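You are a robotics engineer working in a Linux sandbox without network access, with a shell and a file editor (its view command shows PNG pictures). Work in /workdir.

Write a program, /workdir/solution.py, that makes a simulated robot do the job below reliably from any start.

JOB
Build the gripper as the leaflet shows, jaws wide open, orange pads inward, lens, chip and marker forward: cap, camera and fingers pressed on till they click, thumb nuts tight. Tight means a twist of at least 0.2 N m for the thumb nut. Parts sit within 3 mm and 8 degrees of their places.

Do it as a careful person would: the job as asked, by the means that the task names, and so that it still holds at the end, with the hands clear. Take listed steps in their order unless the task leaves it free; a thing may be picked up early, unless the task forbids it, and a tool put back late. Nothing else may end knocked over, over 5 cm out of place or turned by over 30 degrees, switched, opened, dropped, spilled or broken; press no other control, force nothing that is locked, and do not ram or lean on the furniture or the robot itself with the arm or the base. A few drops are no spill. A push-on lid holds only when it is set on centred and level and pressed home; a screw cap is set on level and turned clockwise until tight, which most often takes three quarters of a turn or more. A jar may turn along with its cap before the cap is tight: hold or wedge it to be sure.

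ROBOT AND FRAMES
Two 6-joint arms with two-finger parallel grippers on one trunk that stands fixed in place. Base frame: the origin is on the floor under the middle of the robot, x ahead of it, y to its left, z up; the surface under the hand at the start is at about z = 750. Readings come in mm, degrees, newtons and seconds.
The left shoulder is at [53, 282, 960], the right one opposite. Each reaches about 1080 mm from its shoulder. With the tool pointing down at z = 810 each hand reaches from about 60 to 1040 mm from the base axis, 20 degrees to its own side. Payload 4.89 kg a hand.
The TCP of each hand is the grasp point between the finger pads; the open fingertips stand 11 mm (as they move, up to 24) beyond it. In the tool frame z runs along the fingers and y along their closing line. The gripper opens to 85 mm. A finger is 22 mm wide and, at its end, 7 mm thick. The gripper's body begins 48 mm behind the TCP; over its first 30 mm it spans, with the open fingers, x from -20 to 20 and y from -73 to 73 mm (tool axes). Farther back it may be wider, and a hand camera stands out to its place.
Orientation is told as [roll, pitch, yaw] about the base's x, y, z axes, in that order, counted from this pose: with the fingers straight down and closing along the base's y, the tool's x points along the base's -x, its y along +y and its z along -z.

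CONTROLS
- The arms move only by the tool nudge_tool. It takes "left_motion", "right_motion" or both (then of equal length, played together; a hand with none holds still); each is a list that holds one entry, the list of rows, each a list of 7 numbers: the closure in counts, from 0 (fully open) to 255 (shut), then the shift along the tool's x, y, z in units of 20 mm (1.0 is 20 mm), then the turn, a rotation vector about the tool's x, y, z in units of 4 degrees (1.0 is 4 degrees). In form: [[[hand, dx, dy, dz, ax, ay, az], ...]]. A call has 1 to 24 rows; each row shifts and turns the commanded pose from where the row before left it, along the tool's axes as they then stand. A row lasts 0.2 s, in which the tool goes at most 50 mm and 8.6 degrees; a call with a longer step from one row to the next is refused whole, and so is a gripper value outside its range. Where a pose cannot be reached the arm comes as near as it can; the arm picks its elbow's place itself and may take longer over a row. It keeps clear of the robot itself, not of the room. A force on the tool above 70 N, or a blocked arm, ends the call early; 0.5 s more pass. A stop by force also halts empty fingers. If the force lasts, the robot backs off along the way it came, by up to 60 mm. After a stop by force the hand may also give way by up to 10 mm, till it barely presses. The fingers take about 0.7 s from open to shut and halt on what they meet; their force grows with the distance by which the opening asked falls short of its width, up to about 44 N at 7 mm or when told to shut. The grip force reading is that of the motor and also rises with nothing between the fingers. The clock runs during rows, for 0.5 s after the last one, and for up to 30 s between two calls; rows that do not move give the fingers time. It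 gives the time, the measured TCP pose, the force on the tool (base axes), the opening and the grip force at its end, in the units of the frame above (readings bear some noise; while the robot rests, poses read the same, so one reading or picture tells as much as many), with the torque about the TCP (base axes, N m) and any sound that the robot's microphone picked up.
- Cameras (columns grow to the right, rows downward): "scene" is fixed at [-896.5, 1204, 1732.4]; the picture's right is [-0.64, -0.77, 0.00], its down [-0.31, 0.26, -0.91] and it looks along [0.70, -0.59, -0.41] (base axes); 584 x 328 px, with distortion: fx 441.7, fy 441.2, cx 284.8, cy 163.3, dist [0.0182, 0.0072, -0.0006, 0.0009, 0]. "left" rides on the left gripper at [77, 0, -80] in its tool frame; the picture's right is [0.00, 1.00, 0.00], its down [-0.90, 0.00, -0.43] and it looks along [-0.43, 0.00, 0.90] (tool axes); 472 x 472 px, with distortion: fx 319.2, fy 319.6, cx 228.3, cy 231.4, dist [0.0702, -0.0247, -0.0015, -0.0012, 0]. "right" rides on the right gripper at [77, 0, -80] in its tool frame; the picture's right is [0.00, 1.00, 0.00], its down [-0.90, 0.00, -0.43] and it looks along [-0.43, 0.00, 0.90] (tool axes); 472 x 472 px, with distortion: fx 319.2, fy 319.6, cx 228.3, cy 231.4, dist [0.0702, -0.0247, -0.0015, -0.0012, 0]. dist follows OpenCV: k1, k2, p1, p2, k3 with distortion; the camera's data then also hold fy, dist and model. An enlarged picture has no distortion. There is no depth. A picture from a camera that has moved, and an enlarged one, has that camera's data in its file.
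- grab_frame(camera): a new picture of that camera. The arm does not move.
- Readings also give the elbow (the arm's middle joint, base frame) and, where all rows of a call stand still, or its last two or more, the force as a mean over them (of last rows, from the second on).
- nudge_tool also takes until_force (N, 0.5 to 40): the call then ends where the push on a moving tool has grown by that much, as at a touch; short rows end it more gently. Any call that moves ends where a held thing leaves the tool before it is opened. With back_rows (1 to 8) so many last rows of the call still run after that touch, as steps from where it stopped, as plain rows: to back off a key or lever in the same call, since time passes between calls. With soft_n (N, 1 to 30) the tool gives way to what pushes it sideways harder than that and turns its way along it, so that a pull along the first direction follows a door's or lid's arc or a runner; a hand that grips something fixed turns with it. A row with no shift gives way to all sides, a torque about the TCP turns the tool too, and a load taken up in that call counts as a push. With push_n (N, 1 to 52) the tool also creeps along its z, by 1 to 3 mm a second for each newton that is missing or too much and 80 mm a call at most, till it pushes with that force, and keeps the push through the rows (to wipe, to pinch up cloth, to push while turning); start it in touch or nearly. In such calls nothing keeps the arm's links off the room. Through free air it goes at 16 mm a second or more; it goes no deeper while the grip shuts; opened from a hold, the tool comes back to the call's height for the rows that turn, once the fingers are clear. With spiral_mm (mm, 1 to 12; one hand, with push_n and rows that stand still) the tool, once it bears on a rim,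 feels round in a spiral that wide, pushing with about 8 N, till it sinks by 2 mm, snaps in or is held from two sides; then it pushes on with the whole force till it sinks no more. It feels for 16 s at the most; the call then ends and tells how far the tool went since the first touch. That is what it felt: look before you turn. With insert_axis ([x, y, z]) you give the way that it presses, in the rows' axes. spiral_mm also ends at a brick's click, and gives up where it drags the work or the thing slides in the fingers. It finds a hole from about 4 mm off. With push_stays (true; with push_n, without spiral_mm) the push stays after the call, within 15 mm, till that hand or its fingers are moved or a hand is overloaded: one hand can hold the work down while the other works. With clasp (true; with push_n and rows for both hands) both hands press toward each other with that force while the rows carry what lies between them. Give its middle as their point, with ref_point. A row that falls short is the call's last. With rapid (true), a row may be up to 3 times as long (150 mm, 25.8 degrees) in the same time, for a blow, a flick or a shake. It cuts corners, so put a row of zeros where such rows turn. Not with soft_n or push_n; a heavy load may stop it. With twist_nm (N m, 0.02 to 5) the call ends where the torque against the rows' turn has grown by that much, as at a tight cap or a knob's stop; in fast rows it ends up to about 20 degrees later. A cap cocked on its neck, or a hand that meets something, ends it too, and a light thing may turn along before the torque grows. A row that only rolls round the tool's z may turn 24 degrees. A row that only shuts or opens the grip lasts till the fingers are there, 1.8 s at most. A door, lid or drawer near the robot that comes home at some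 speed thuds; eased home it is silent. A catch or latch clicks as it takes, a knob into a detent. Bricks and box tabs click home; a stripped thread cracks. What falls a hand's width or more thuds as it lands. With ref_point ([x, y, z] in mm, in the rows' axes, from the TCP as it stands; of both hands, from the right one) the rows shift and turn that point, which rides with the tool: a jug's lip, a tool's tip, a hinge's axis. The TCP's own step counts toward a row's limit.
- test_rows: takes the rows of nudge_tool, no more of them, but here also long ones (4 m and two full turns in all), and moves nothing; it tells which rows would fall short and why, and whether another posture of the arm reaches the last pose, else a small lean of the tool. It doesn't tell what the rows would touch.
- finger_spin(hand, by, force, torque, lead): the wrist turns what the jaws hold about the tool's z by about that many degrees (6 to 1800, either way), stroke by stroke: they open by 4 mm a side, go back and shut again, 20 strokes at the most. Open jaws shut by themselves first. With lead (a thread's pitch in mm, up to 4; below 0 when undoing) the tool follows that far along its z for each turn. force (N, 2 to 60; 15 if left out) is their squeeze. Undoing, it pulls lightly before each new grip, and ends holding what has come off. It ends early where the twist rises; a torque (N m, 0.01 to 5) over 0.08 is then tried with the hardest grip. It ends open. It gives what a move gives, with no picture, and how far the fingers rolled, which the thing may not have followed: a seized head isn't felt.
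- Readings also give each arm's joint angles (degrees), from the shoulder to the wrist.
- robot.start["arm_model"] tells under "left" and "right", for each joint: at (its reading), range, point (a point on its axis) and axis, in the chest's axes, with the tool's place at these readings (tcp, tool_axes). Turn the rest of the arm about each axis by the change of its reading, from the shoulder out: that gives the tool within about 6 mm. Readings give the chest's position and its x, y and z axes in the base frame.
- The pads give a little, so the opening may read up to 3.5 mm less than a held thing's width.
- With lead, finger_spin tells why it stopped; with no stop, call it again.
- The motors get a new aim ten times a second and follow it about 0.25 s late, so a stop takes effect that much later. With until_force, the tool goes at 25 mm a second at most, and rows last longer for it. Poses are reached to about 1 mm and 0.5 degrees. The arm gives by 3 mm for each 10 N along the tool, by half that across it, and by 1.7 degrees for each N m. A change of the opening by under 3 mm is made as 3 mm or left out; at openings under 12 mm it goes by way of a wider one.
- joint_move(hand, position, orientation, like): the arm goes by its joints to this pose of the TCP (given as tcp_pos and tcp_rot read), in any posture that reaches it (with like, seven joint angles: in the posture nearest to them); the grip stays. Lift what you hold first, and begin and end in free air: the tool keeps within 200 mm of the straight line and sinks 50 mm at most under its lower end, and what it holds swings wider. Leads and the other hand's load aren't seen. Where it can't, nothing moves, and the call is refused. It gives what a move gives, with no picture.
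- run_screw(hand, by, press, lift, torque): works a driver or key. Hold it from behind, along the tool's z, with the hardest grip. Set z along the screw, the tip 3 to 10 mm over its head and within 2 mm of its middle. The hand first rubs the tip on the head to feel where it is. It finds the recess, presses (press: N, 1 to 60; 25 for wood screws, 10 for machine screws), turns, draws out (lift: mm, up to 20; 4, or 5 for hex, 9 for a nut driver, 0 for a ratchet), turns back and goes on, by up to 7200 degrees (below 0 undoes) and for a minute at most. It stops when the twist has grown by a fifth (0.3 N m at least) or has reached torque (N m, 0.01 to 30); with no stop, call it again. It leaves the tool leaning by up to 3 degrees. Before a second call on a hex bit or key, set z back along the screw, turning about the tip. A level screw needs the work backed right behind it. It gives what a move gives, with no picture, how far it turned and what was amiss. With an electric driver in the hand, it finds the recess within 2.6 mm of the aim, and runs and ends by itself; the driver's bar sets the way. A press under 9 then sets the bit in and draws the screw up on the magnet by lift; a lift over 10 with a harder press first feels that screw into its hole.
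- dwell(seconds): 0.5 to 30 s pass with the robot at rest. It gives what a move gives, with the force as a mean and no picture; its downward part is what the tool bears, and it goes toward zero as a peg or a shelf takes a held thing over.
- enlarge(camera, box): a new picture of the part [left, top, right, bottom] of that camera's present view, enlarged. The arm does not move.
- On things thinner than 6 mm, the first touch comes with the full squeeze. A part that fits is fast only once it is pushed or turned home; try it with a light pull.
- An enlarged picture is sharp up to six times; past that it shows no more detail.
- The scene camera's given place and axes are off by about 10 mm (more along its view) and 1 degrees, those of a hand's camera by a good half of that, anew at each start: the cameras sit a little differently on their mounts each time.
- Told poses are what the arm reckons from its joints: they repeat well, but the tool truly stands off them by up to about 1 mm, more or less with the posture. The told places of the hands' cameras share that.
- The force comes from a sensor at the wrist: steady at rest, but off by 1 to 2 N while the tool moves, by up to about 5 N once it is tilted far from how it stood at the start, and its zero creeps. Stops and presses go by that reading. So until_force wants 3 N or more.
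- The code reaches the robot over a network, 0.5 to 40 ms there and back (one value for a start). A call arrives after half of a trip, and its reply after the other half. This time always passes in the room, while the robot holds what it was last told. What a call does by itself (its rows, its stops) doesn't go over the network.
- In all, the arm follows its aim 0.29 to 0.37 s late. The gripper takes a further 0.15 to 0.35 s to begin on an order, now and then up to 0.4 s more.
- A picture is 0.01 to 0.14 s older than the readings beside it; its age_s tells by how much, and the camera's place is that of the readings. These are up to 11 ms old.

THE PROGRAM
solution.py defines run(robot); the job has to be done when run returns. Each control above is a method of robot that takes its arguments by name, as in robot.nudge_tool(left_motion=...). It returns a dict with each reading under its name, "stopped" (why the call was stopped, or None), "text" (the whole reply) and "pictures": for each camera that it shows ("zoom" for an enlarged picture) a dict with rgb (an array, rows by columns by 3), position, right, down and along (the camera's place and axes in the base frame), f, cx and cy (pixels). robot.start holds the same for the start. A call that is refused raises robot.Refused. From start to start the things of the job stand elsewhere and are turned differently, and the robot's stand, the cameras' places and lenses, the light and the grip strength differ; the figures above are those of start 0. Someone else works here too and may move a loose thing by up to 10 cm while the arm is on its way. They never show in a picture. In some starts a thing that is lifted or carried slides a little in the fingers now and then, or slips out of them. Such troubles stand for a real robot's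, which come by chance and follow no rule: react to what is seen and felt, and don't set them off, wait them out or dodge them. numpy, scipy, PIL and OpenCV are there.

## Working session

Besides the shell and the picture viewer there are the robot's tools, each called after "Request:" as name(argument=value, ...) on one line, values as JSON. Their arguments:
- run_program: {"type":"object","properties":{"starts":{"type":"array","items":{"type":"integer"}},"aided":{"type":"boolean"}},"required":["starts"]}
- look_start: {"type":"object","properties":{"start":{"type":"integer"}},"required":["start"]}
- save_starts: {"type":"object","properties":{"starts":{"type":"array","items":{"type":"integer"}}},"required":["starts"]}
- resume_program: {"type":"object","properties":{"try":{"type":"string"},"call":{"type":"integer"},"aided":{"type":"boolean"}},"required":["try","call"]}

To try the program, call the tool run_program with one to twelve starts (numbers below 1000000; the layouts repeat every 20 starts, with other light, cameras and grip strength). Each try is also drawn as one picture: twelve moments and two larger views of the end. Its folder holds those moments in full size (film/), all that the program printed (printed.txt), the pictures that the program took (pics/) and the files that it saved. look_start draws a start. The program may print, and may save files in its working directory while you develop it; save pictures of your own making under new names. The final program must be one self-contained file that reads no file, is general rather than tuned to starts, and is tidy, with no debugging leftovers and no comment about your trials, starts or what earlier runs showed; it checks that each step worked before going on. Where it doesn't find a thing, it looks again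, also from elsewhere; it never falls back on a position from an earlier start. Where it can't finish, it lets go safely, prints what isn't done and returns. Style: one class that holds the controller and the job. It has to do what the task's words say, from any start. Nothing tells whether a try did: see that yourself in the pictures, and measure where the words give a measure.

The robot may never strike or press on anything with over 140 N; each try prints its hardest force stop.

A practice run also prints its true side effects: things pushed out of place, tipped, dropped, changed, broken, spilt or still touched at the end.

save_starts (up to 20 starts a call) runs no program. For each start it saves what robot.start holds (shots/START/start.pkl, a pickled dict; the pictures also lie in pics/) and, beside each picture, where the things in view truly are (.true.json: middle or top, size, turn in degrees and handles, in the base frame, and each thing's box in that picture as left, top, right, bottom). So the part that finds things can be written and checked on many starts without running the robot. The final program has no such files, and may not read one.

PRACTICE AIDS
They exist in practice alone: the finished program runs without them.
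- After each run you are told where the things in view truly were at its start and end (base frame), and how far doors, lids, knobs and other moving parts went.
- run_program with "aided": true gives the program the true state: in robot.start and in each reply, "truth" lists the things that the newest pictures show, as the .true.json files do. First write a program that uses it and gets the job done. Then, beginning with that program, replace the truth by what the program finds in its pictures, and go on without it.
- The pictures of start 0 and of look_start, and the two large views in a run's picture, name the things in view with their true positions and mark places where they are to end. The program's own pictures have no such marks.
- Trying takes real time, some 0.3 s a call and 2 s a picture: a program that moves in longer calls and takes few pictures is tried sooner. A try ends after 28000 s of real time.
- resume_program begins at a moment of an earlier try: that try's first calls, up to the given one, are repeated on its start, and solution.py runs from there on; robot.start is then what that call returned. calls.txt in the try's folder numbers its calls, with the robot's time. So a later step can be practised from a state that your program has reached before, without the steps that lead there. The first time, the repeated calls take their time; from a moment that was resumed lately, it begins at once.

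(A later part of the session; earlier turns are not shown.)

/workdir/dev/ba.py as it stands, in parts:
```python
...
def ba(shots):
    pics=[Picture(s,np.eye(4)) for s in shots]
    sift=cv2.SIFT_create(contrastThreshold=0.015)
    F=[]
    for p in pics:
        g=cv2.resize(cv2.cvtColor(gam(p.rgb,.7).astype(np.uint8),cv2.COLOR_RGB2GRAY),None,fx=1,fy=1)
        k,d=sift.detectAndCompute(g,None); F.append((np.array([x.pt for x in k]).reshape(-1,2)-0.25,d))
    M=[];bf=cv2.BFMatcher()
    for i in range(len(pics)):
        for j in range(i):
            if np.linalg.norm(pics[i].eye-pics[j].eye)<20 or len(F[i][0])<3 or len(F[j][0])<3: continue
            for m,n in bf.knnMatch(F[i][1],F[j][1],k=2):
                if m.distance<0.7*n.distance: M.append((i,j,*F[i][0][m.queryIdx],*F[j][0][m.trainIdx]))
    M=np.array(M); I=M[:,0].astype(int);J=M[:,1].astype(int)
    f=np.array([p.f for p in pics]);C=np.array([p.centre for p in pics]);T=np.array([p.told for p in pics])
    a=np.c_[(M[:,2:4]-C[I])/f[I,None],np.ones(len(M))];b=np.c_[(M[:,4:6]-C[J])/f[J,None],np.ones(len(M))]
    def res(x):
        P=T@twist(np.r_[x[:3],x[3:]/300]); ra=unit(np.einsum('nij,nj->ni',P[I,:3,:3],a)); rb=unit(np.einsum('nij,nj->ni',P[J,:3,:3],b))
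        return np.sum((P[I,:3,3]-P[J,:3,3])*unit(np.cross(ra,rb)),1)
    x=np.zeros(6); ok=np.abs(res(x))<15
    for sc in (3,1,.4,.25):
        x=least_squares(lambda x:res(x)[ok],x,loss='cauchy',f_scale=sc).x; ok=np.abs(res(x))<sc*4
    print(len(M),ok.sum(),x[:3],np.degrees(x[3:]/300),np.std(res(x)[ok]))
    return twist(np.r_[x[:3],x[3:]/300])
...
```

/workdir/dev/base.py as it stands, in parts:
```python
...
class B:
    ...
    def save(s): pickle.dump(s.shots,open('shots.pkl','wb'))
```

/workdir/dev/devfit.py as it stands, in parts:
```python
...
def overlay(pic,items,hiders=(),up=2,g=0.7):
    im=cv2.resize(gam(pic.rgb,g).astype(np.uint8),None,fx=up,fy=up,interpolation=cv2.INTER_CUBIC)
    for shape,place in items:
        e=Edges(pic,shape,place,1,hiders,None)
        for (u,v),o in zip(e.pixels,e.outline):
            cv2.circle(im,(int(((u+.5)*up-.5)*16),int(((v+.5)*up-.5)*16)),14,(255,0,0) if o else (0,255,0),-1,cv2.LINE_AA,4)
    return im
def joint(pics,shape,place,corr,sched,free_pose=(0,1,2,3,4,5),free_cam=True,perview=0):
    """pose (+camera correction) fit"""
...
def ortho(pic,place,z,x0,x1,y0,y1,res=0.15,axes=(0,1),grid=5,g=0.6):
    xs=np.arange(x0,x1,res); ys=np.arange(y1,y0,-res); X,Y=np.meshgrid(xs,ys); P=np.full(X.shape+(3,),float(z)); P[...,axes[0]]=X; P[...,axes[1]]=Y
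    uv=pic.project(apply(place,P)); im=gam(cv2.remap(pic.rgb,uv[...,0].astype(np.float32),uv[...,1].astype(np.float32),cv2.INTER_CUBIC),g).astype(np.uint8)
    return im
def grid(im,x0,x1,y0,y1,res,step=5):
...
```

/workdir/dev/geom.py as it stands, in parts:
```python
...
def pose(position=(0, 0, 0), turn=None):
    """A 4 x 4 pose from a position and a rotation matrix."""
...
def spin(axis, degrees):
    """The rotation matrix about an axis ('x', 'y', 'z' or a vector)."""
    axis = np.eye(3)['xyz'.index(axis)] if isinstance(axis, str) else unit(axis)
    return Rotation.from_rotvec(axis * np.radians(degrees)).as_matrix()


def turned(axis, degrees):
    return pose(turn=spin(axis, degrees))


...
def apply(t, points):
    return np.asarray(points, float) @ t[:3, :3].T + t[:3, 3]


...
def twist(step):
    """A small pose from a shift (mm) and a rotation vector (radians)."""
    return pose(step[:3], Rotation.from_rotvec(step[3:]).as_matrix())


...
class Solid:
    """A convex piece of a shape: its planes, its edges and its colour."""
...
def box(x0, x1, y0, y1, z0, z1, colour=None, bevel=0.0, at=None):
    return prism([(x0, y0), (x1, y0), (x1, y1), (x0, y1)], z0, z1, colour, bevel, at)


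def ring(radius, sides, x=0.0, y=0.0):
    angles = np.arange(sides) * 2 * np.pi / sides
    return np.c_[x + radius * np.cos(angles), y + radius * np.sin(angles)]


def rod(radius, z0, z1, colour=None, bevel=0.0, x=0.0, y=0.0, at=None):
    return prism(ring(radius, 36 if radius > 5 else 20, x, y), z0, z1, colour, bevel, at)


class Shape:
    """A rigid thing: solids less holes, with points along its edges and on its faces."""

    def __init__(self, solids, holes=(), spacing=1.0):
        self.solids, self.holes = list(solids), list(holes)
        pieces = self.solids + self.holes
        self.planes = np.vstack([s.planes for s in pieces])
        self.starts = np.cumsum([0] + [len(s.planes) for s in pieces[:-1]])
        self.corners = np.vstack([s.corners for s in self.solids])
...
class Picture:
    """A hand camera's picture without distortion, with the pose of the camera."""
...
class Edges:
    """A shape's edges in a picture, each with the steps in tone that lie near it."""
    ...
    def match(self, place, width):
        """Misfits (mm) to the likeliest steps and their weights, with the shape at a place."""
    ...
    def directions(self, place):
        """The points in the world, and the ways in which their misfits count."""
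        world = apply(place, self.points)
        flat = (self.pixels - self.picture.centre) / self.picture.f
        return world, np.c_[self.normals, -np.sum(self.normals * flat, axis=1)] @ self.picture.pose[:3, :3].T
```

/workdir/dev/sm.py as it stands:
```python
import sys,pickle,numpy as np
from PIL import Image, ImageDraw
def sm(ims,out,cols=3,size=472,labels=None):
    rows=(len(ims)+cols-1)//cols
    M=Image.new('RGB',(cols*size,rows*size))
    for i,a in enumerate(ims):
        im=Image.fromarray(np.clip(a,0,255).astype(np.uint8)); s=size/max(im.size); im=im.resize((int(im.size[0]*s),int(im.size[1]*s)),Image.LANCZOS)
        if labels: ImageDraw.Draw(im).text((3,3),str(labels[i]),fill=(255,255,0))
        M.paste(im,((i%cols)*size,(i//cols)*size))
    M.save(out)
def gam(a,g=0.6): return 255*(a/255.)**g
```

View /workdir/pics/a.png

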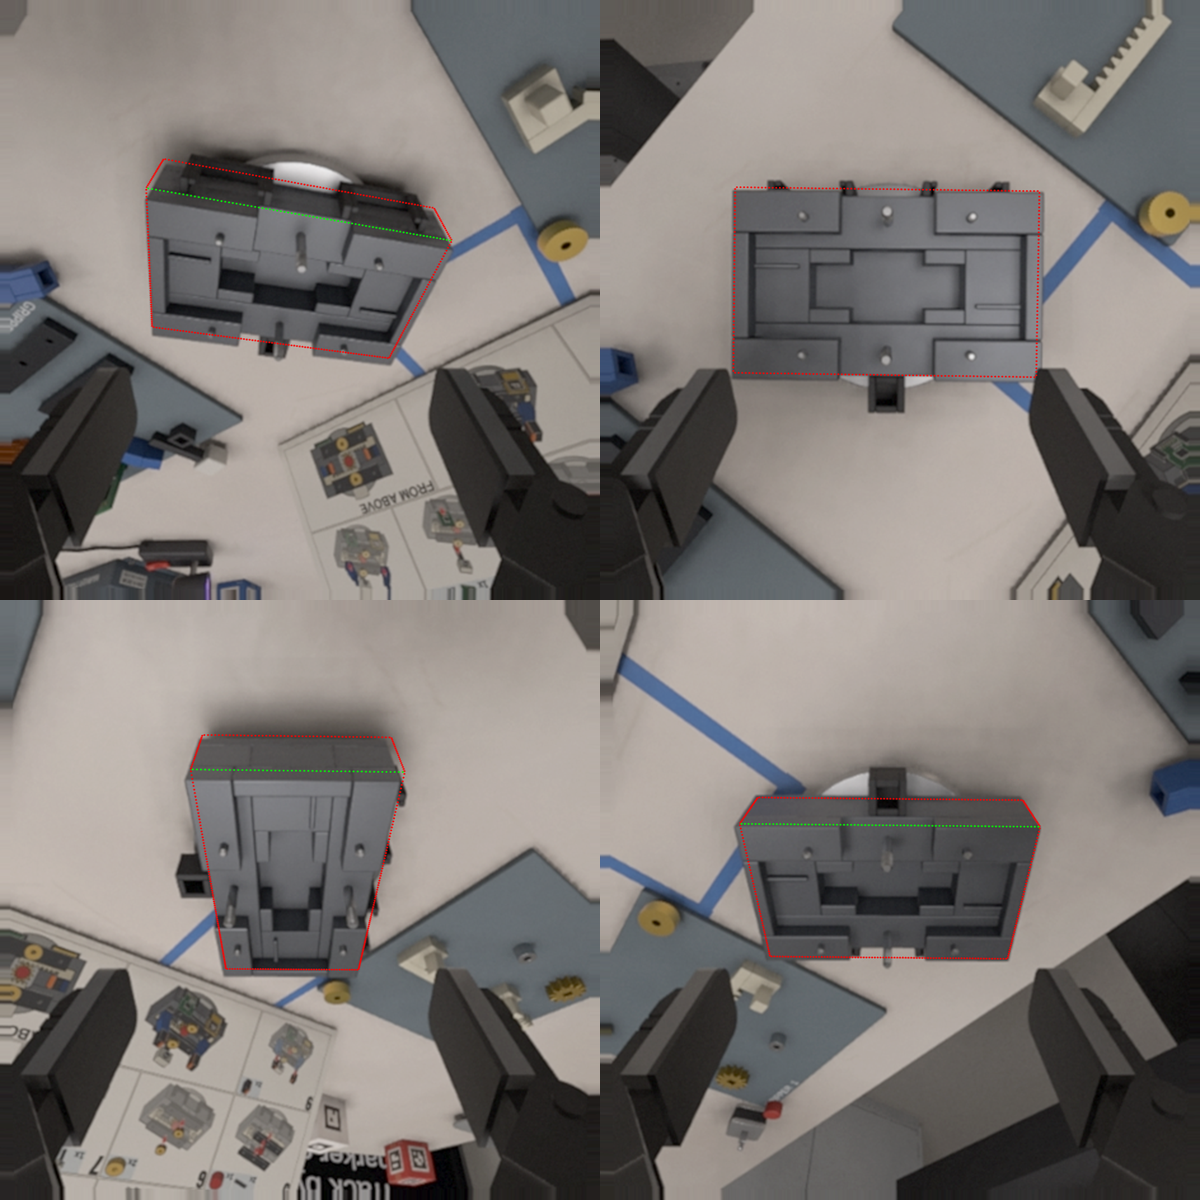

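```bash
cd /workdir; rm -f pics/*.png; cat > dev/t1.py <<'EOF'
from devfit import *
from PIL import Image
S=pickle.load(open('runs/008_start1/shots.pkl','rb')); c=pickle.load(open('dev/corr1r.pkl','rb'))
pics=[Picture(s,c) for s in S if s['tag']=='body']
R=spin('z',-141); place=pose([584,59,750]-R@[0,5,0],R)
best=None
for zt in (52,53,54,55,56):
  for w in (51,52,53):
    sh=Shape([box(-85,85,-w,w,14,zt)],spacing=2)
    p,cc,sc=joint(pics,sh,place,c,[(4,2),(2,1),(1,.4)],(0,1,5))
    if best is None or np.mean(sc)>best[0]: best=(np.mean(sc),zt,w,p,cc)
print(best); _,zt,w,place,c=best
pickle.dump((place,c),open('dev/b1.pkl','wb'))
def mosaic(i,z,x0,x1,y0,y1,res,axes):
    acc=0;ws=0
    for s in S[i+1:i+5]:
        p=Picture(s,c); im=ortho(p,place,z,x0,x1,y0,y1,res,axes,g=.5).astype(float); p.rgb=np.full_like(p.rgb,255); m=(ortho(p,place,z,x0,x1,y0,y1,res,axes)>254)*1.; acc=acc+im*m; ws=ws+m
    return grid((acc/np.maximum(ws,1e-3)).astype(np.uint8),x0,x1,y0,y1,res)
a=mosaic(55,zt,-90,90,-68,82,.13,(0,1)); b=mosaic(10,-w-7,-90,90,-5,65,.13,(0,2))
Image.fromarray(np.vstack([a,b])).save('pics/a.png')
EOF
python3 dev/t1.py
```

```text
(np.float64(0.4278045064503804), 56, 52, array([[ -0.773,   0.635,   0.   , 582.985],
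       [ -0.635,  -0.773,   0.   ,  61.967],
       [  0.   ,   0.   ,   1.   , 750.   ],
       [  0.   ,   0.   ,   0.   ,   1.   ]]), array([[ 1.   , -0.001, -0.003,  2.632],
       [ 0.001,  1.   ,  0.004,  0.312],
       [ 0.003, -0.004,  1.   ,  0.328],
       [ 0.   ,  0.   ,  0.   ,  1.   ]]))
```

View /workdir/pics/a.png

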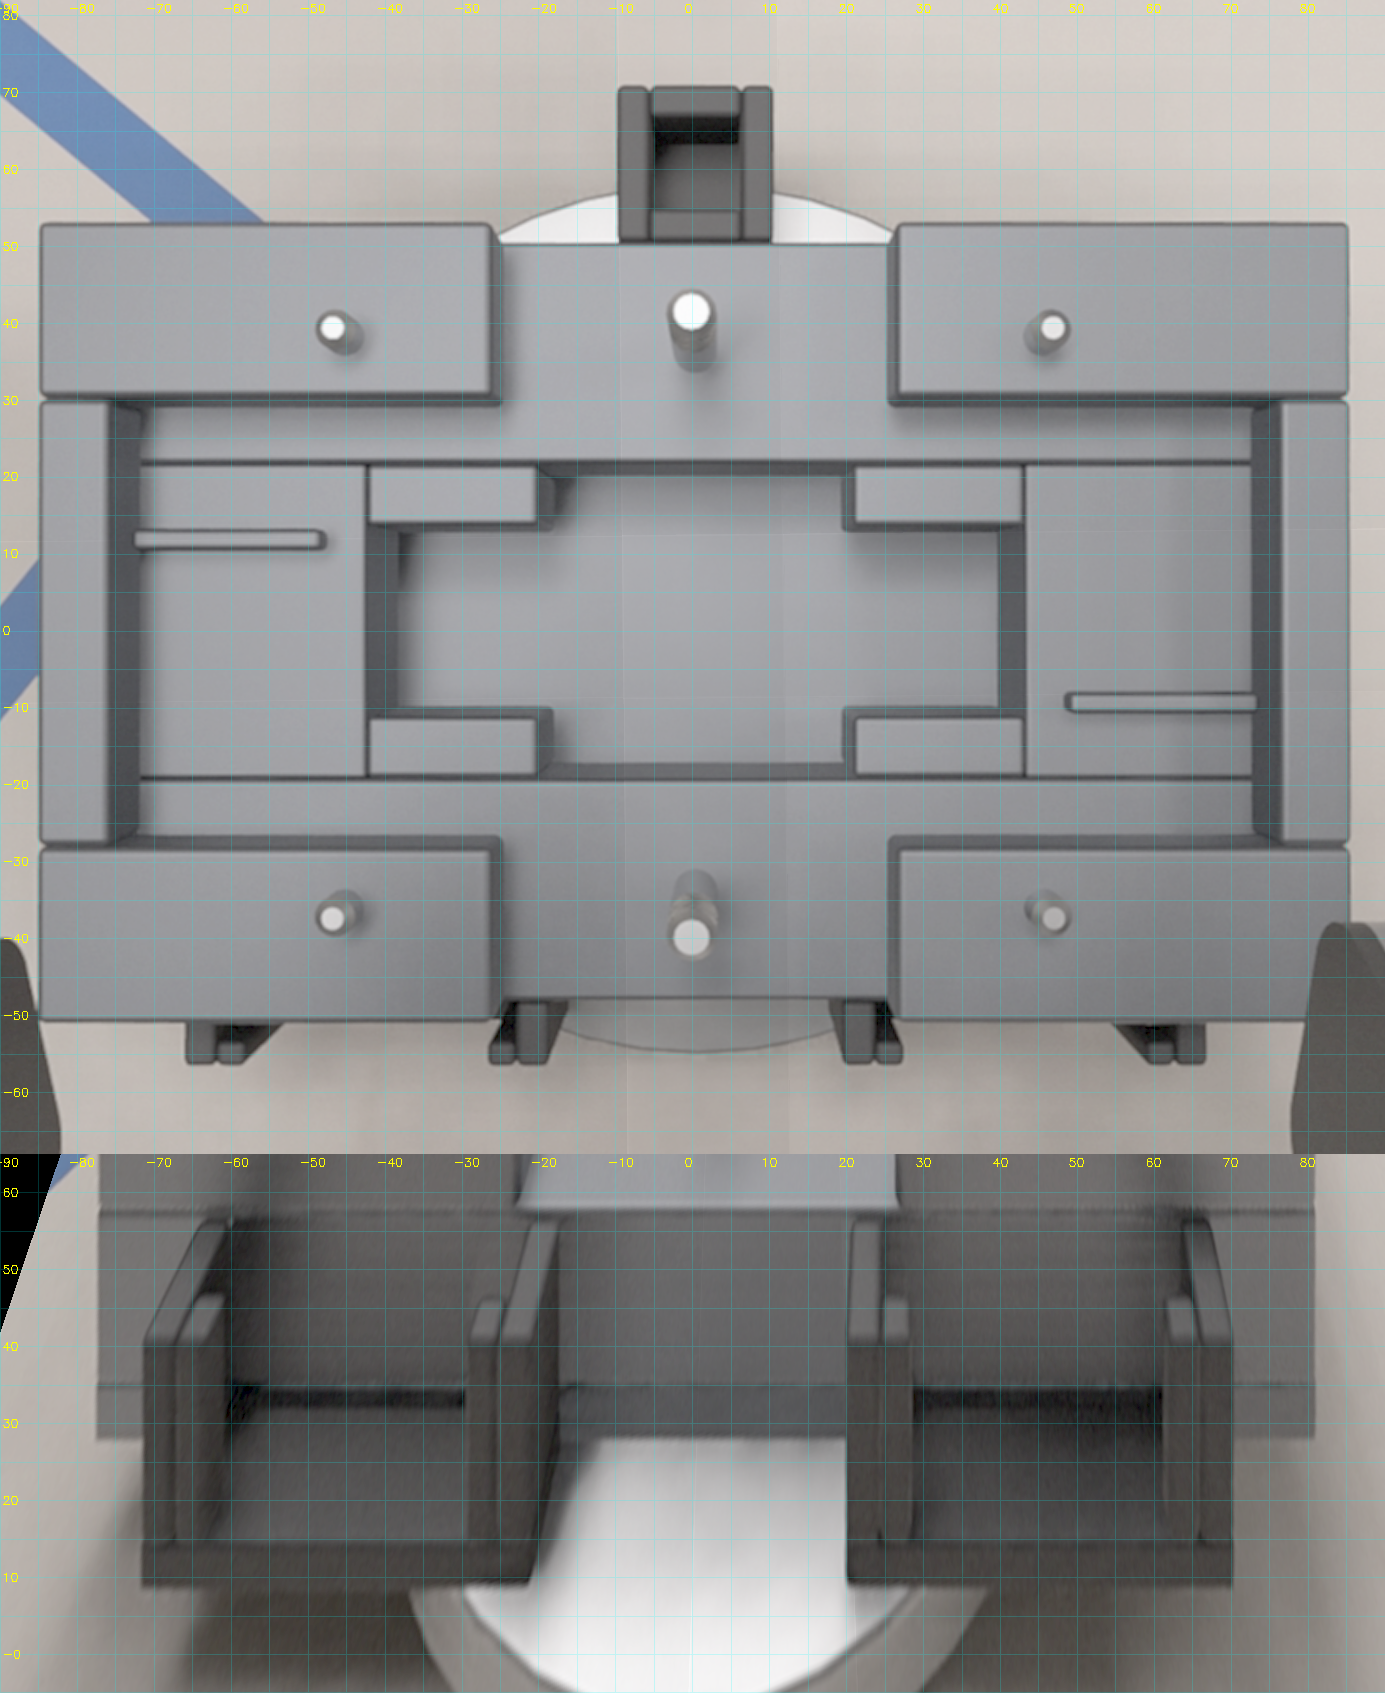

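```bash
cd /workdir; rm -f pics/*.png; cat >> dev/devfit.py <<'EOF'
from scipy.spatial import cKDTree
def dimfit(groups,make,P,sched,fixed=(),viewsig=(0.7,0.15),verbose=True,posesig=None,limit=700):
    """groups: list of [pics, place]; fits params P, the places and a small pose change per view (pictures with the same told pose share it)"""
    names=[k for k in P if k not in fixed]; P=dict(P)
    keys={}
    for gi,g in enumerate(groups):
        for p in g[0]:
            p.vi=keys.setdefault((gi,)+tuple(np.round(p.told[:3,3])),len(keys))
            if not hasattr(p,'base'): p.base=p.pose.copy(); p.dv=np.zeros(6)
    nP,nG,nV=len(names),len(groups),len(keys); N=nP+6*nG+6*nV
    for reach,width in sched:
        sh=make(P); pcs=sh.solids+sh.holes
        rows=[]
        for k,s in enumerate(pcs):
            for a,b,_,_ in s.edges:
                ia=np.argmin(np.linalg.norm(s.corners-a,axis=1)); ib=np.argmin(np.linalg.norm(s.corners-b,axis=1)); n=max(1,int(round(np.linalg.norm(b-a)/sh.spacing)))
                for t in (np.arange(n)+.5)/n: rows.append((k,ia,ib,t,*(a+(b-a)*t)))
        rows=np.array(rows); off=np.cumsum([0]+[len(s.corners) for s in pcs]); ii=cKDTree(rows[:,4:]).query(sh.point)[1]; rows=rows[ii]
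        A=(off[rows[:,0].astype(int)]+rows[:,1]).astype(int);Bq=(off[rows[:,0].astype(int)]+rows[:,2]).astype(int);t=rows[:,3:4]
        C0=np.vstack([s.corners for s in pcs]); D=[]
        import geom; keepf=Shape._sample_edges; Shape._sample_edges=lambda s:None
        for k in names:
            s2=make({**P,k:P[k]+0.01}); dC=(np.vstack([s.corners for s in s2.solids+s2.holes])-C0)/0.01; D.append(dC[A]*(1-t)+dC[Bq]*t)
        Shape._sample_edges=keepf
        D=np.array(D).reshape(nP,len(A),3); tree=cKDTree(sh.point)
        H=np.zeros((N,N));g=np.zeros(N);sc=[]
        for gi,G in enumerate(groups):
            place=G[1]; c=apply(place,sh.middle)
            for p in G[0]:
                e=Edges(p,sh,place,reach,G[2] if len(G)>2 else (),limit)
                if not len(e.points): continue
                r,w=e.match(place,width); X,d=e.directions(place); sc.append(e.match(place,.15)[1].mean())
                idx=tree.query(e.points)[1]
                J=np.c_[np.einsum('kni,ni->nk',D[:,idx],d@place[:3,:3]),d,np.cross(X-c,d),-d,-np.cross(X-c,d)]
                w=w/(width**2+e.blur**2)*0.1
                ix=np.r_[np.arange(nP),nP+6*gi+np.arange(6),nP+6*nG+6*p.vi+np.arange(6)]
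                H[np.ix_(ix,ix)]+=J.T@(J*w[:,None]); g[ix]+=J.T@(w*r)
        info=np.diag(H)[:nP].copy()
        pr=np.r_[np.full(nP,.3),np.tile([1e-2]*3+[1]*3 if posesig is None else posesig,nG),np.tile([viewsig[0]**-2]*3+[np.radians(viewsig[1])**-2]*3,nV)]
        H+=np.diag(pr); done=set()
        for G in groups:
            for p in G[0]:
                if p.vi not in done: o=nP+6*nG+6*p.vi; g[o:o+6]-=pr[o:o+6]*p.dv; done.add(p.vi)
        s=np.linalg.solve(H,g)
        for i,k in enumerate(names): P[k]+=s[i]
        for gi,G in enumerate(groups):
            c=apply(G[1],sh.middle); G[1]=pose(c)@twist(s[nP+6*gi:nP+6*gi+6])@pose(-c)@G[1]
            for p in G[0]:
                o=nP+6*nG+6*p.vi; p.dv=p.dv+s[o:o+6]; p.pose=pose(c)@twist(p.dv)@pose(-c)@p.base
    if verbose: print('score %.2f'%np.mean(sc),' '.join('%s=%.2f%s'%(k,P[k],'?' if info[i]<3 else '') for i,k in enumerate(names)))
    return P
EOF
cat > dev/t1.py <<'EOF'
from devfit import *
from PIL import Image
S=pickle.load(open('runs/008_start1/shots.pkl','rb')); place,c=pickle.load(open('dev/b1.pkl','rb'))
def mk(P):
    p=type('P',(),P); s=[]; b=0.4
    s.append(rod(p.fr,0,p.fz,'m'))
    s.append(box(-p.L,p.L,-p.W,p.W,p.zb,p.zf,'g',b))
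    for i in (1,-1):
        at=turned('z',0 if i>0 else 180)
        s+=[box(-p.L,p.L,p.py,p.W,p.zf,p.zd,'g',b,at),box(p.rx,p.L,-p.py,p.py,p.zf,p.zd,'g',b,at),box(p.ex,p.L,-p.cy,p.cy,p.zd,p.zt,'g',b,at),
            box(p.r0,p.ex,-p.r2,-p.r1,p.zd,p.rz,'g',b,at), rod(p.sr,p.zd,p.sz,'m',.7,0,p.sy,at)]
        for j in (1,-1):
            s+=[box(i*p.px,i*p.rx,j*p.ry,j*p.py,p.zf,p.zd,'g',b),box(i*p.cx,i*p.L,j*p.cy,j*p.W,p.zd,p.zt,'g',b),rod(p.pr,p.zt,p.pz,'m',.7,i*p.pxx,j*p.sy)]
            s+=[box(i*p.hx+j*p.hi,i*p.hx+j*p.ho,-p.hy,-p.W,p.hf,p.ht,'k',b),box(i*p.hx+j*p.hl,i*p.hx+j*p.hi,-p.hy,-p.hs,p.hf,p.ht,'k',b)]
        s+=[box(i*p.hx-p.ho,i*p.hx+p.ho,-p.hy,-p.W,p.hb,p.hf,'k',b)]
    s+=[box(-p.ko,p.ko,p.W,p.ky+p.ko,p.kb,p.kt,'k',b)]
    return Shape(s,[box(-p.ki,p.ki,p.ky-p.ki,p.ky+p.ki,p.kf,p.kt)],1.5)
P=dict(fr=68,fz=10,L=85,W=52,zb=10,zf=20,py=21.7,zd=42,rx=45.5,ex=76.5,cy=29.3,zt=56,r0=50,r1=9.8,r2=12.3,rz=46,sr=3,sz=78,sy=37,px=22,ry=13.3,cx=26,pr=2.5,pz=64,pxx=45,hx=46,hi=20.7,ho=25,hy=60,hf=14,ht=40,hl=17,hs=57,hb=9,ko=10.8,ky=63,kb=10,kt=42,ki=6.3,kf=20)
if __name__=='__main__':
    pics=[Picture(s,c) for s in S if s['tag']=='bodyz']
    G=[[pics,place]]
    P=dimfit(G,mk,P,[(3,1.5)]*3+[(2,.8)]*4+[(1.2,.4)]*3+[(1,.2)]*3,fixed=('L',),posesig=[1e-2,1e-2,1e-2,1e9,1e9,1])
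    print(G[0][1]); print(np.array([np.r_[p.dv[:3],np.degrees(p.dv[3:])] for p in pics[::4]]))
    pickle.dump((P,G[0][1],[p.pose for p in pics]),open('dev/b2.pkl','wb'))
    sm([overlay(pics[i],[(mk(P),G[0][1])],g=.5) for i in (8,9,12,37,40,33)],'pics/a.png',3,520)
EOF
time python3 dev/t1.py
```

```text
score 0.68 fr=67.92 fz=13.12 W=51.88 zb=12.42 zf=21.30 py=21.69 zd=44.81 rx=45.14 ex=75.98 cy=29.44 zt=57.52 r0=50.41 r1=9.49 r2=12.33 rz=45.52 sr=3.00 sz=76.09 sy=36.92 px=21.72 ry=13.21 cx=26.30 pr=2.10 pz=63.08 pxx=45.63 hx=45.08 hi=20.73 ho=24.82 hy=60.88 hf=18.24 ht=44.55 hl=16.74 hs=57.82 hb=12.55 ko=10.62 ky=62.93 kb=12.44? kt=44.42 ki=6.47 kf=21.64?
[[ -0.772   0.635  -0.    583.011]
 [ -0.635  -0.772  -0.     62.012]
 [ -0.     -0.      1.    749.616]
 [  0.      0.      0.      1.   ]]
[[ 0.656 -0.005 -0.24  -0.086  0.006  0.065]
 [ 0.028 -0.39   0.118 -0.125 -0.055  0.015]
 [-0.356  0.105  0.139 -0.089 -0.018 -0.028]
 [-0.269  0.566  0.353 -0.07   0.024 -0.027]
 [-0.163  0.199  0.422 -0.013  0.039 -0.012]
 [-0.996 -0.7   -0.244  0.006  0.018  0.023]
 [ 0.405 -0.482 -0.291 -0.064  0.08   0.044]
 [ 0.986  0.226 -0.249 -0.074  0.034  0.037]
 [-0.177 -0.553 -0.06  -0.054 -0.032 -0.052]
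 [ 0.349 -0.355 -0.206 -0.086  0.078 -0.057]
 [ 0.08   0.347  0.223  0.003  0.002 -0.017]
 [-0.542  1.042  0.035 -0.028 -0.063  0.008]]
real	0m16.137s
user	0m23.017s
sys	0m0.376s
```

View /workdir/pics/a.png

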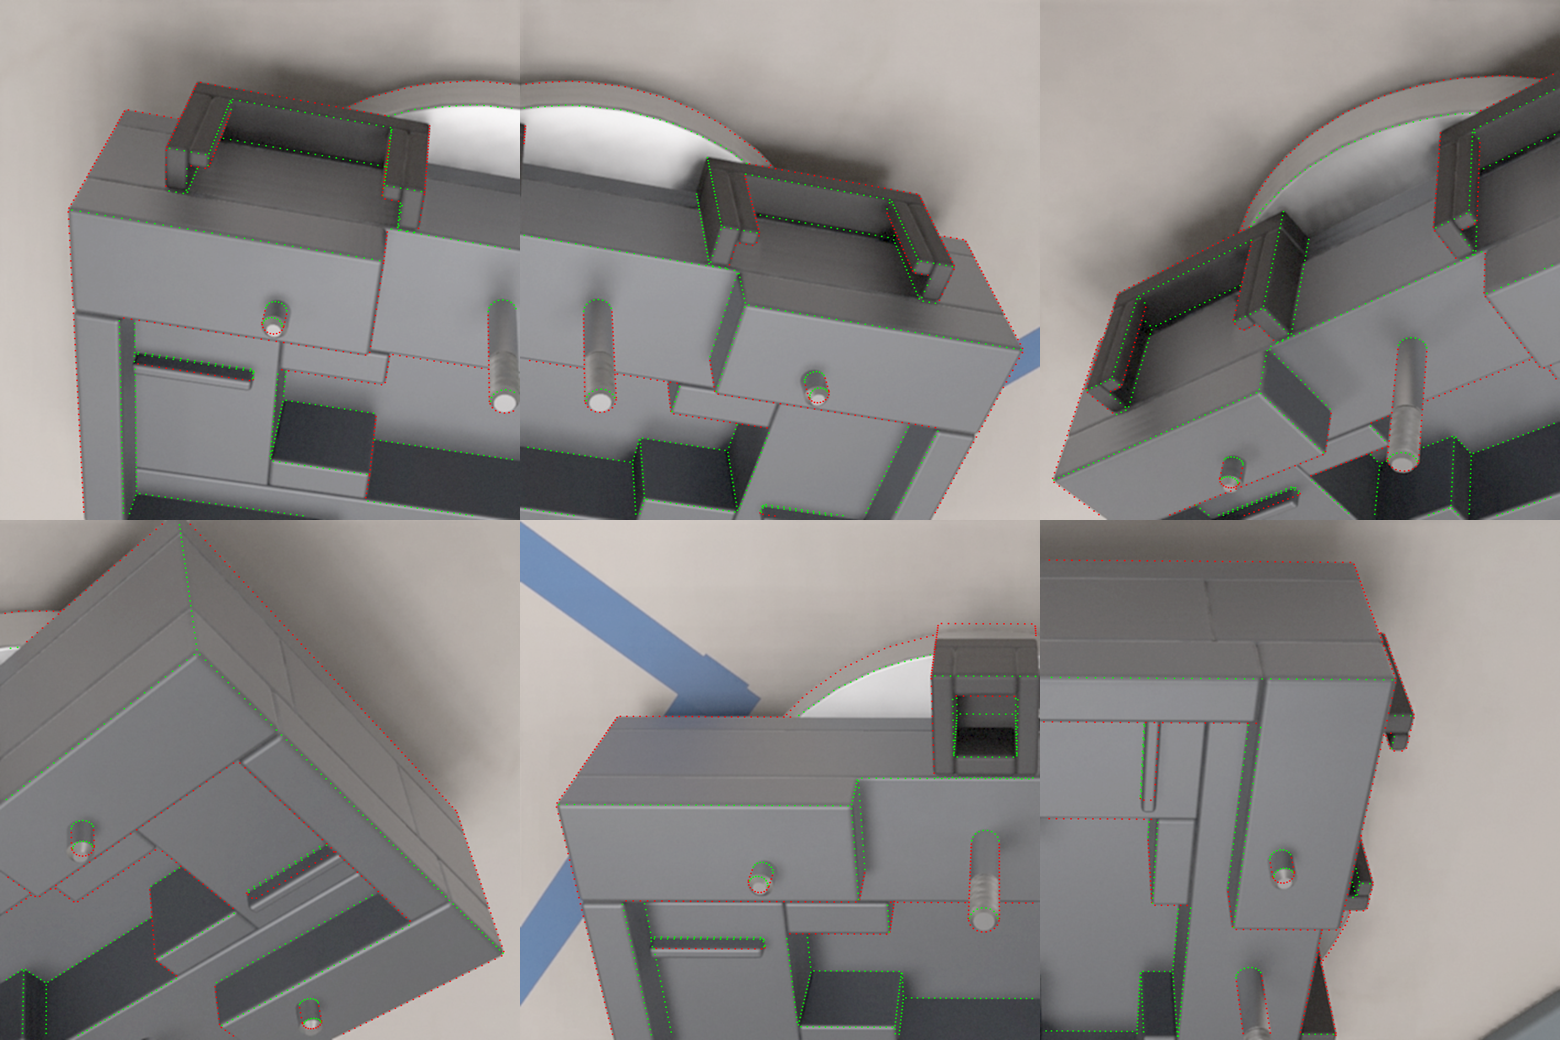

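```bash
cd /workdir; rm -f pics/*.png; python3 - <<'EOF'
s=open('dev/geom.py').read()
s=s.replace('''class Shape:''','''def peg(radius, z0, z1, tip, point, colour=None, x=0.0, y=0.0, at=None):
    """A rod whose last bit (point) tapers to the tip's radius."""
    corners = [(*p, z) for r, z in ((radius, z0), (radius, z1 - point), (tip, z1)) for p in ring(r, 20, x, y)]
    return Solid(corners if at is None else apply(at, corners), colour)


class Shape:''')
open('dev/geom.py','w').write(s)
s=open('dev/t1.py').read()
s=s.replace("rod(p.sr,p.zd,p.sz,'m',.7,0,p.sy,at)","peg(p.sr,p.zd,p.sz,p.st,p.sp,'m',0,p.sy,at)").replace("rod(p.pr,p.zt,p.pz,'m',.7,i*p.pxx,j*p.sy)","peg(p.pr,p.zt,p.pz,p.pt,p.pp,'m',i*p.pxx,j*p.sy)")
s=s.replace("if __name__","P.update(pickle.load(open('dev/b2.pkl','rb'))[0]);P.update(st=2.2,sp=1.5,sz=78,pt=1.5,pp=1.5,pz=65,pr=2.5,rz=48.5,r1=9.7,r0=50,kb=20,kf=24,fz=12.4,zf=20.5)\nif __name__").replace("'dev/b2.pkl','wb'","'dev/b3.pkl','wb'")
s=s.replace("[(3,1.5)]*3+[(2,.8)]*4","[(2,.8)]*4").replace("(8,9,12,37,40,33)],'pics/a.png',3,520","(8,37,38)],'pics/a.png',3,520")
s=s.replace("print(np.array(","(np.array(")
open('dev/t1.py','w').write(s)
EOF
python3 dev/t1.py
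cat > dev/t2.py <<'EOF'
from devfit import *
from PIL import Image
_,c=pickle.load(open('dev/b1.pkl','rb'))
from ba import ba
S=pickle.load(open('runs/009_start1/shots.pkl','rb'))
cl=ba([s for s in S if s['hand']=='left']); pickle.dump(cl,open('dev/corr1l.pkl','wb'))
def row(tag,k,place,z,x0,x1,y0,y1,res,axes=(0,1),step=2):
    s=[s for s in S if s['tag']==tag][k]; p=Picture(s,cl if s['hand']=='left' else c)
    return grid(ortho(p,place,z,x0,x1,y0,y1,res,axes),x0,x1,y0,y1,res,step)
a=row('pinion',0,pose([540,386,758],spin('z',-97)),12,-20,20,-20,20,.08)
b=row('rack',0,pose([593,382,758],spin('z',-89)),12,-50,50,-25,25,.1)
d=row('nut',0,pose([684,395,758]),15,-20,20,-20,20,.08)
e=row('cover',0,pose([576,-192,758],spin('z',-90)),10,-65,65,-20,20,.13,step=5)
M=Image.new('RGB',(1500,1000)); M.paste(Image.fromarray(a),(0,0));M.paste(Image.fromarray(b),(500,0));M.paste(Image.fromarray(d),(0,500));M.paste(Image.fromarray(e),(500,500));M.save('pics/b.png')
EOF
python3 dev/t2.py
```

```text
score 0.71 fr=67.46 fz=13.05 W=51.89 zb=13.46 zf=22.26 py=21.70 zd=45.73 rx=45.14 ex=75.99 cy=29.40 zt=58.53 r0=50.05 r1=10.20 r2=11.90 rz=49.87 sr=3.00 sz=77.72 sy=36.99 px=21.73 ry=13.21 cx=26.31 pr=2.51 pz=65.74 pxx=45.11 hx=45.08 hi=20.77 ho=24.83 hy=60.88 hf=20.53 ht=45.46 hl=16.78 hs=57.81 hb=13.49 ko=10.62 ky=62.94 kb=23.63 kt=45.41 ki=6.43 kf=26.00? st=2.10 sp=1.36 pt=1.37 pp=1.31
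[[ -0.772   0.635  -0.    582.992]
 [ -0.635  -0.772  -0.     62.003]
 [ -0.     -0.      1.    748.634]
 [  0.      0.      0.      1.   ]]
26346 2851 [-0.152 -3.622  0.449] [-0.123 -0.532  0.048] 0.35505683114979747
```

View /workdir/pics/a.png

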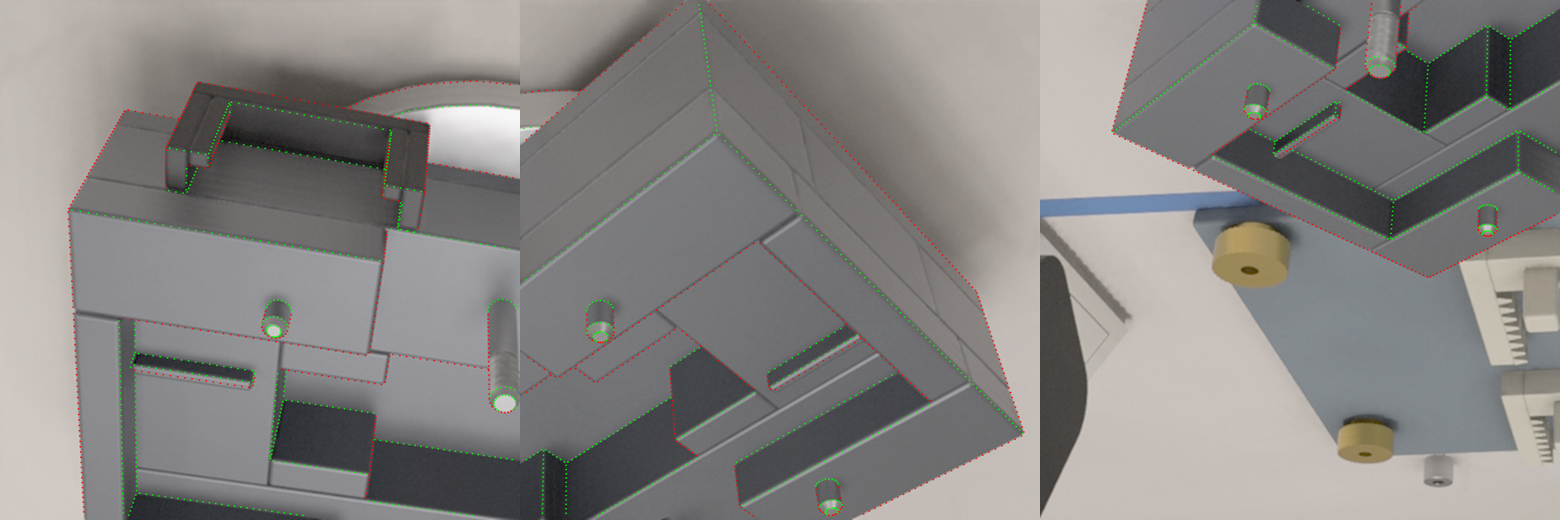

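View /workdir/pics/b.png

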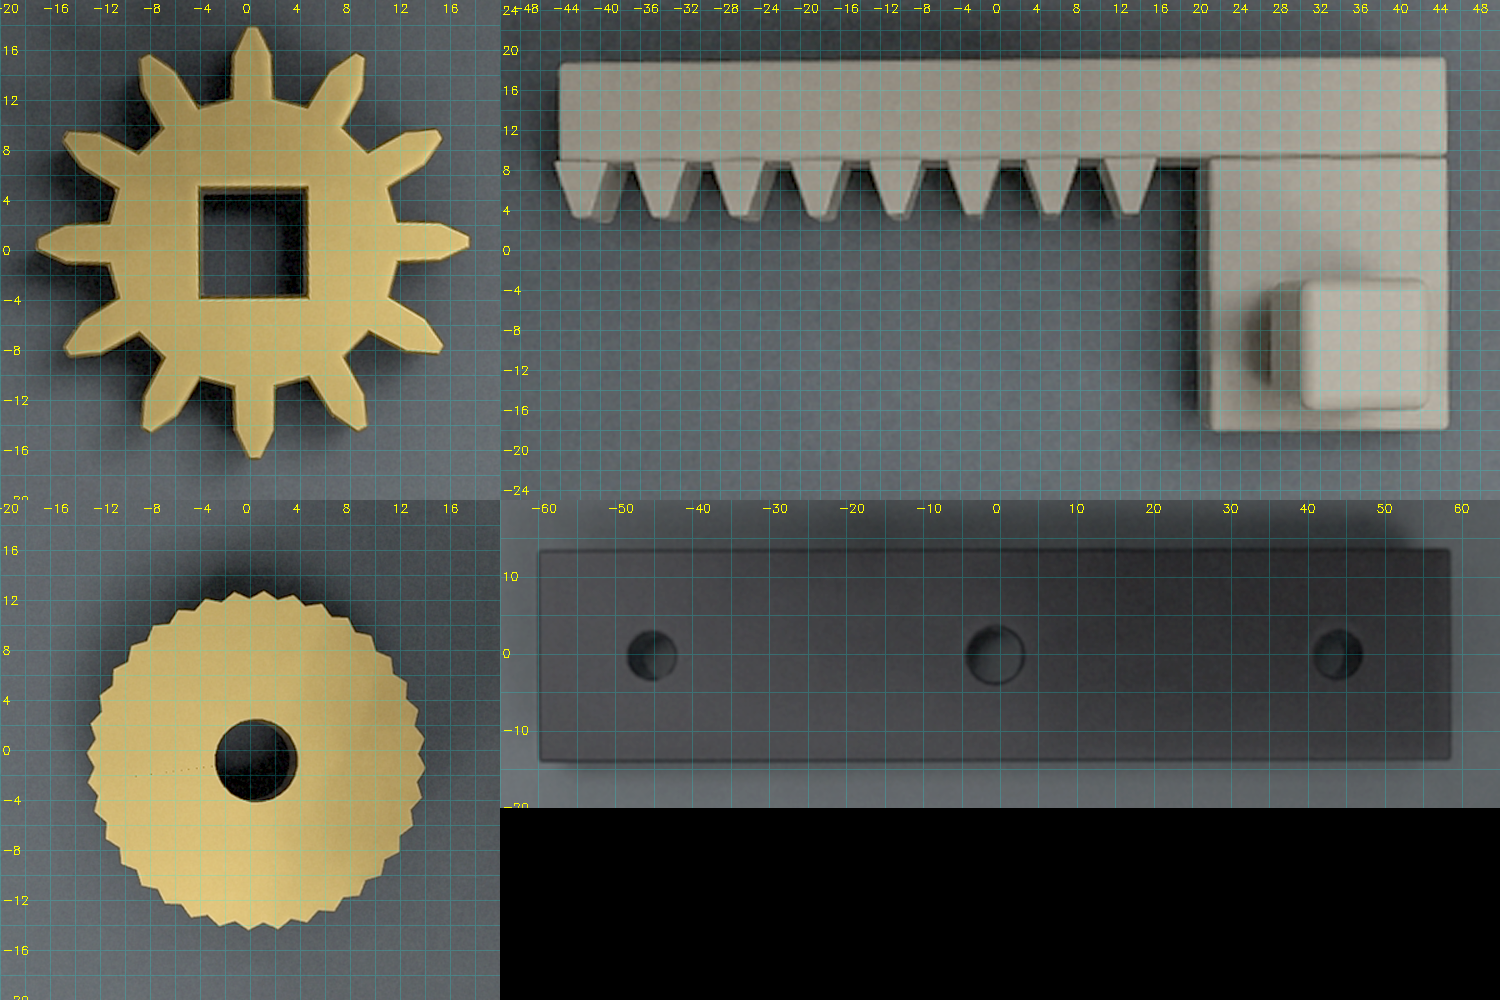

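```bash
cd /workdir; rm -f pics/*.png
cat > dev/t2.py <<'EOF'
from devfit import *
from PIL import Image
from ba import ba
C={}
D={st:pickle.load(open(f'runs/009_start{st}/shots.pkl','rb')) for st in (1,2,4,7)}
for st,h in ((1,'left'),(1,'right'),(2,'left'),(2,'right'),(4,'right'),(7,'left')):
    C[st,h]=ba([s for s in D[st] if s['hand']==h])
pickle.dump(C,open('dev/corrs.pkl','wb'))
def row(st,tag,k,place,z,x0,x1,y0,y1,res,axes=(0,1),step=2):
    s=[s for s in D[st] if s['tag']==tag][k]; p=Picture(s,C[st,s['hand']])
    return grid(ortho(p,place,z,x0,x1,y0,y1,res,axes),x0,x1,y0,y1,res,step)
a=row(2,'tip',0,pose([504,-410,750],spin('z',-85)),22,-20,20,-20,20,.08)
b=row(2,'finger',3,pose([790,-399,750],spin('z',-157+90)),22,-50,50,-25,25,.1)
d=row(1,'tip',0,pose([488,-331,758],spin('z',-14)),32,-20,20,-20,20,.08)
e=row(4,'camera',0,pose([600,-285,750],spin('z',45)),32,-50,50,-25,25,.1)
M=Image.new('RGB',(1500,1000)); M.paste(Image.fromarray(a),(0,0));M.paste(Image.fromarray(b),(500,0));M.paste(Image.fromarray(d),(0,500));M.paste(Image.fromarray(e),(500,500));M.save('pics/b.png')
EOF
python3 dev/t2.py
```

```text
26346 2851 [-0.152 -3.622  0.449] [-0.123 -0.532  0.048] 0.35505683114979747
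16623 3941 [ 3.281  1.711 -0.531] [-0.149 -0.365  0.185] 0.30467899190761805
11312 1707 [-5.626  1.418  5.927] [-0.241  0.321 -0.604] 0.33409516925157096
3729 1849 [ -0.001  -0.23  199.999] [-13.849   4.541  -4.872] 0.2792999525686245
2077 1474 [ -0.226   0.136 199.523] [-6.888 -3.303  4.333] 0.38507469706413244
1724 712 [ -0.115  -0.282 199.475] [ 0.172 -0.067 -1.513] 0.46692354739725167
```

View /workdir/pics/b.png

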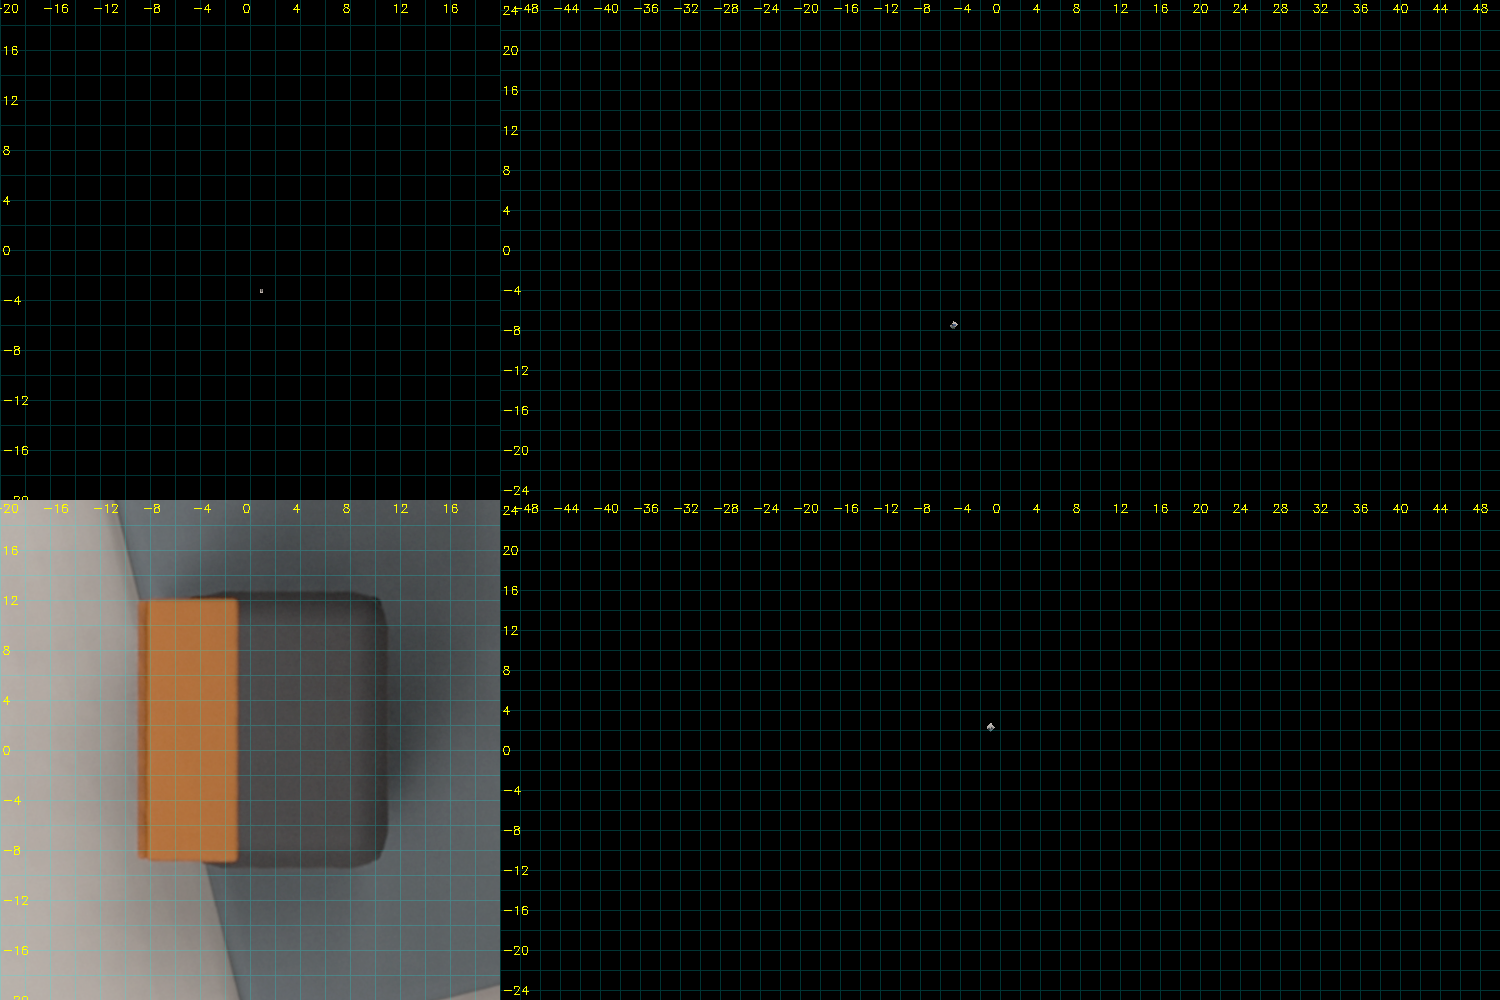

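```bash
cd /workdir; rm -f pics/*.png; sed -i 's|least_squares(lambda x:res(x)\[ok\],x,|least_squares(lambda x:res(x)[ok]/(1-x[2]/200),x,bounds=(-9,9),|' dev/ba.py; python3 dev/t2.py
```

```text
26346 2851 [-0.159 -3.605  0.435] [-0.12  -0.53   0.049] 0.3551253038335567
16623 3941 [ 3.276  1.718 -0.539] [-0.147 -0.364  0.186] 0.3046711345383898
11312 1707 [-5.627  1.431  5.904] [-0.238  0.321 -0.604] 0.33405588731795044
3729 497 [-2.93  -5.497 -6.789] [-0.676  1.557 -1.155] 0.41309290082588906
2077 278 [-3.318 -4.665 -9.   ] [ 0.006  0.459 -0.115] 0.42838650143026397
1724 341 [ 3.413  0.809 -9.   ] [-1.126  0.547 -0.589] 0.3609980711927381
```

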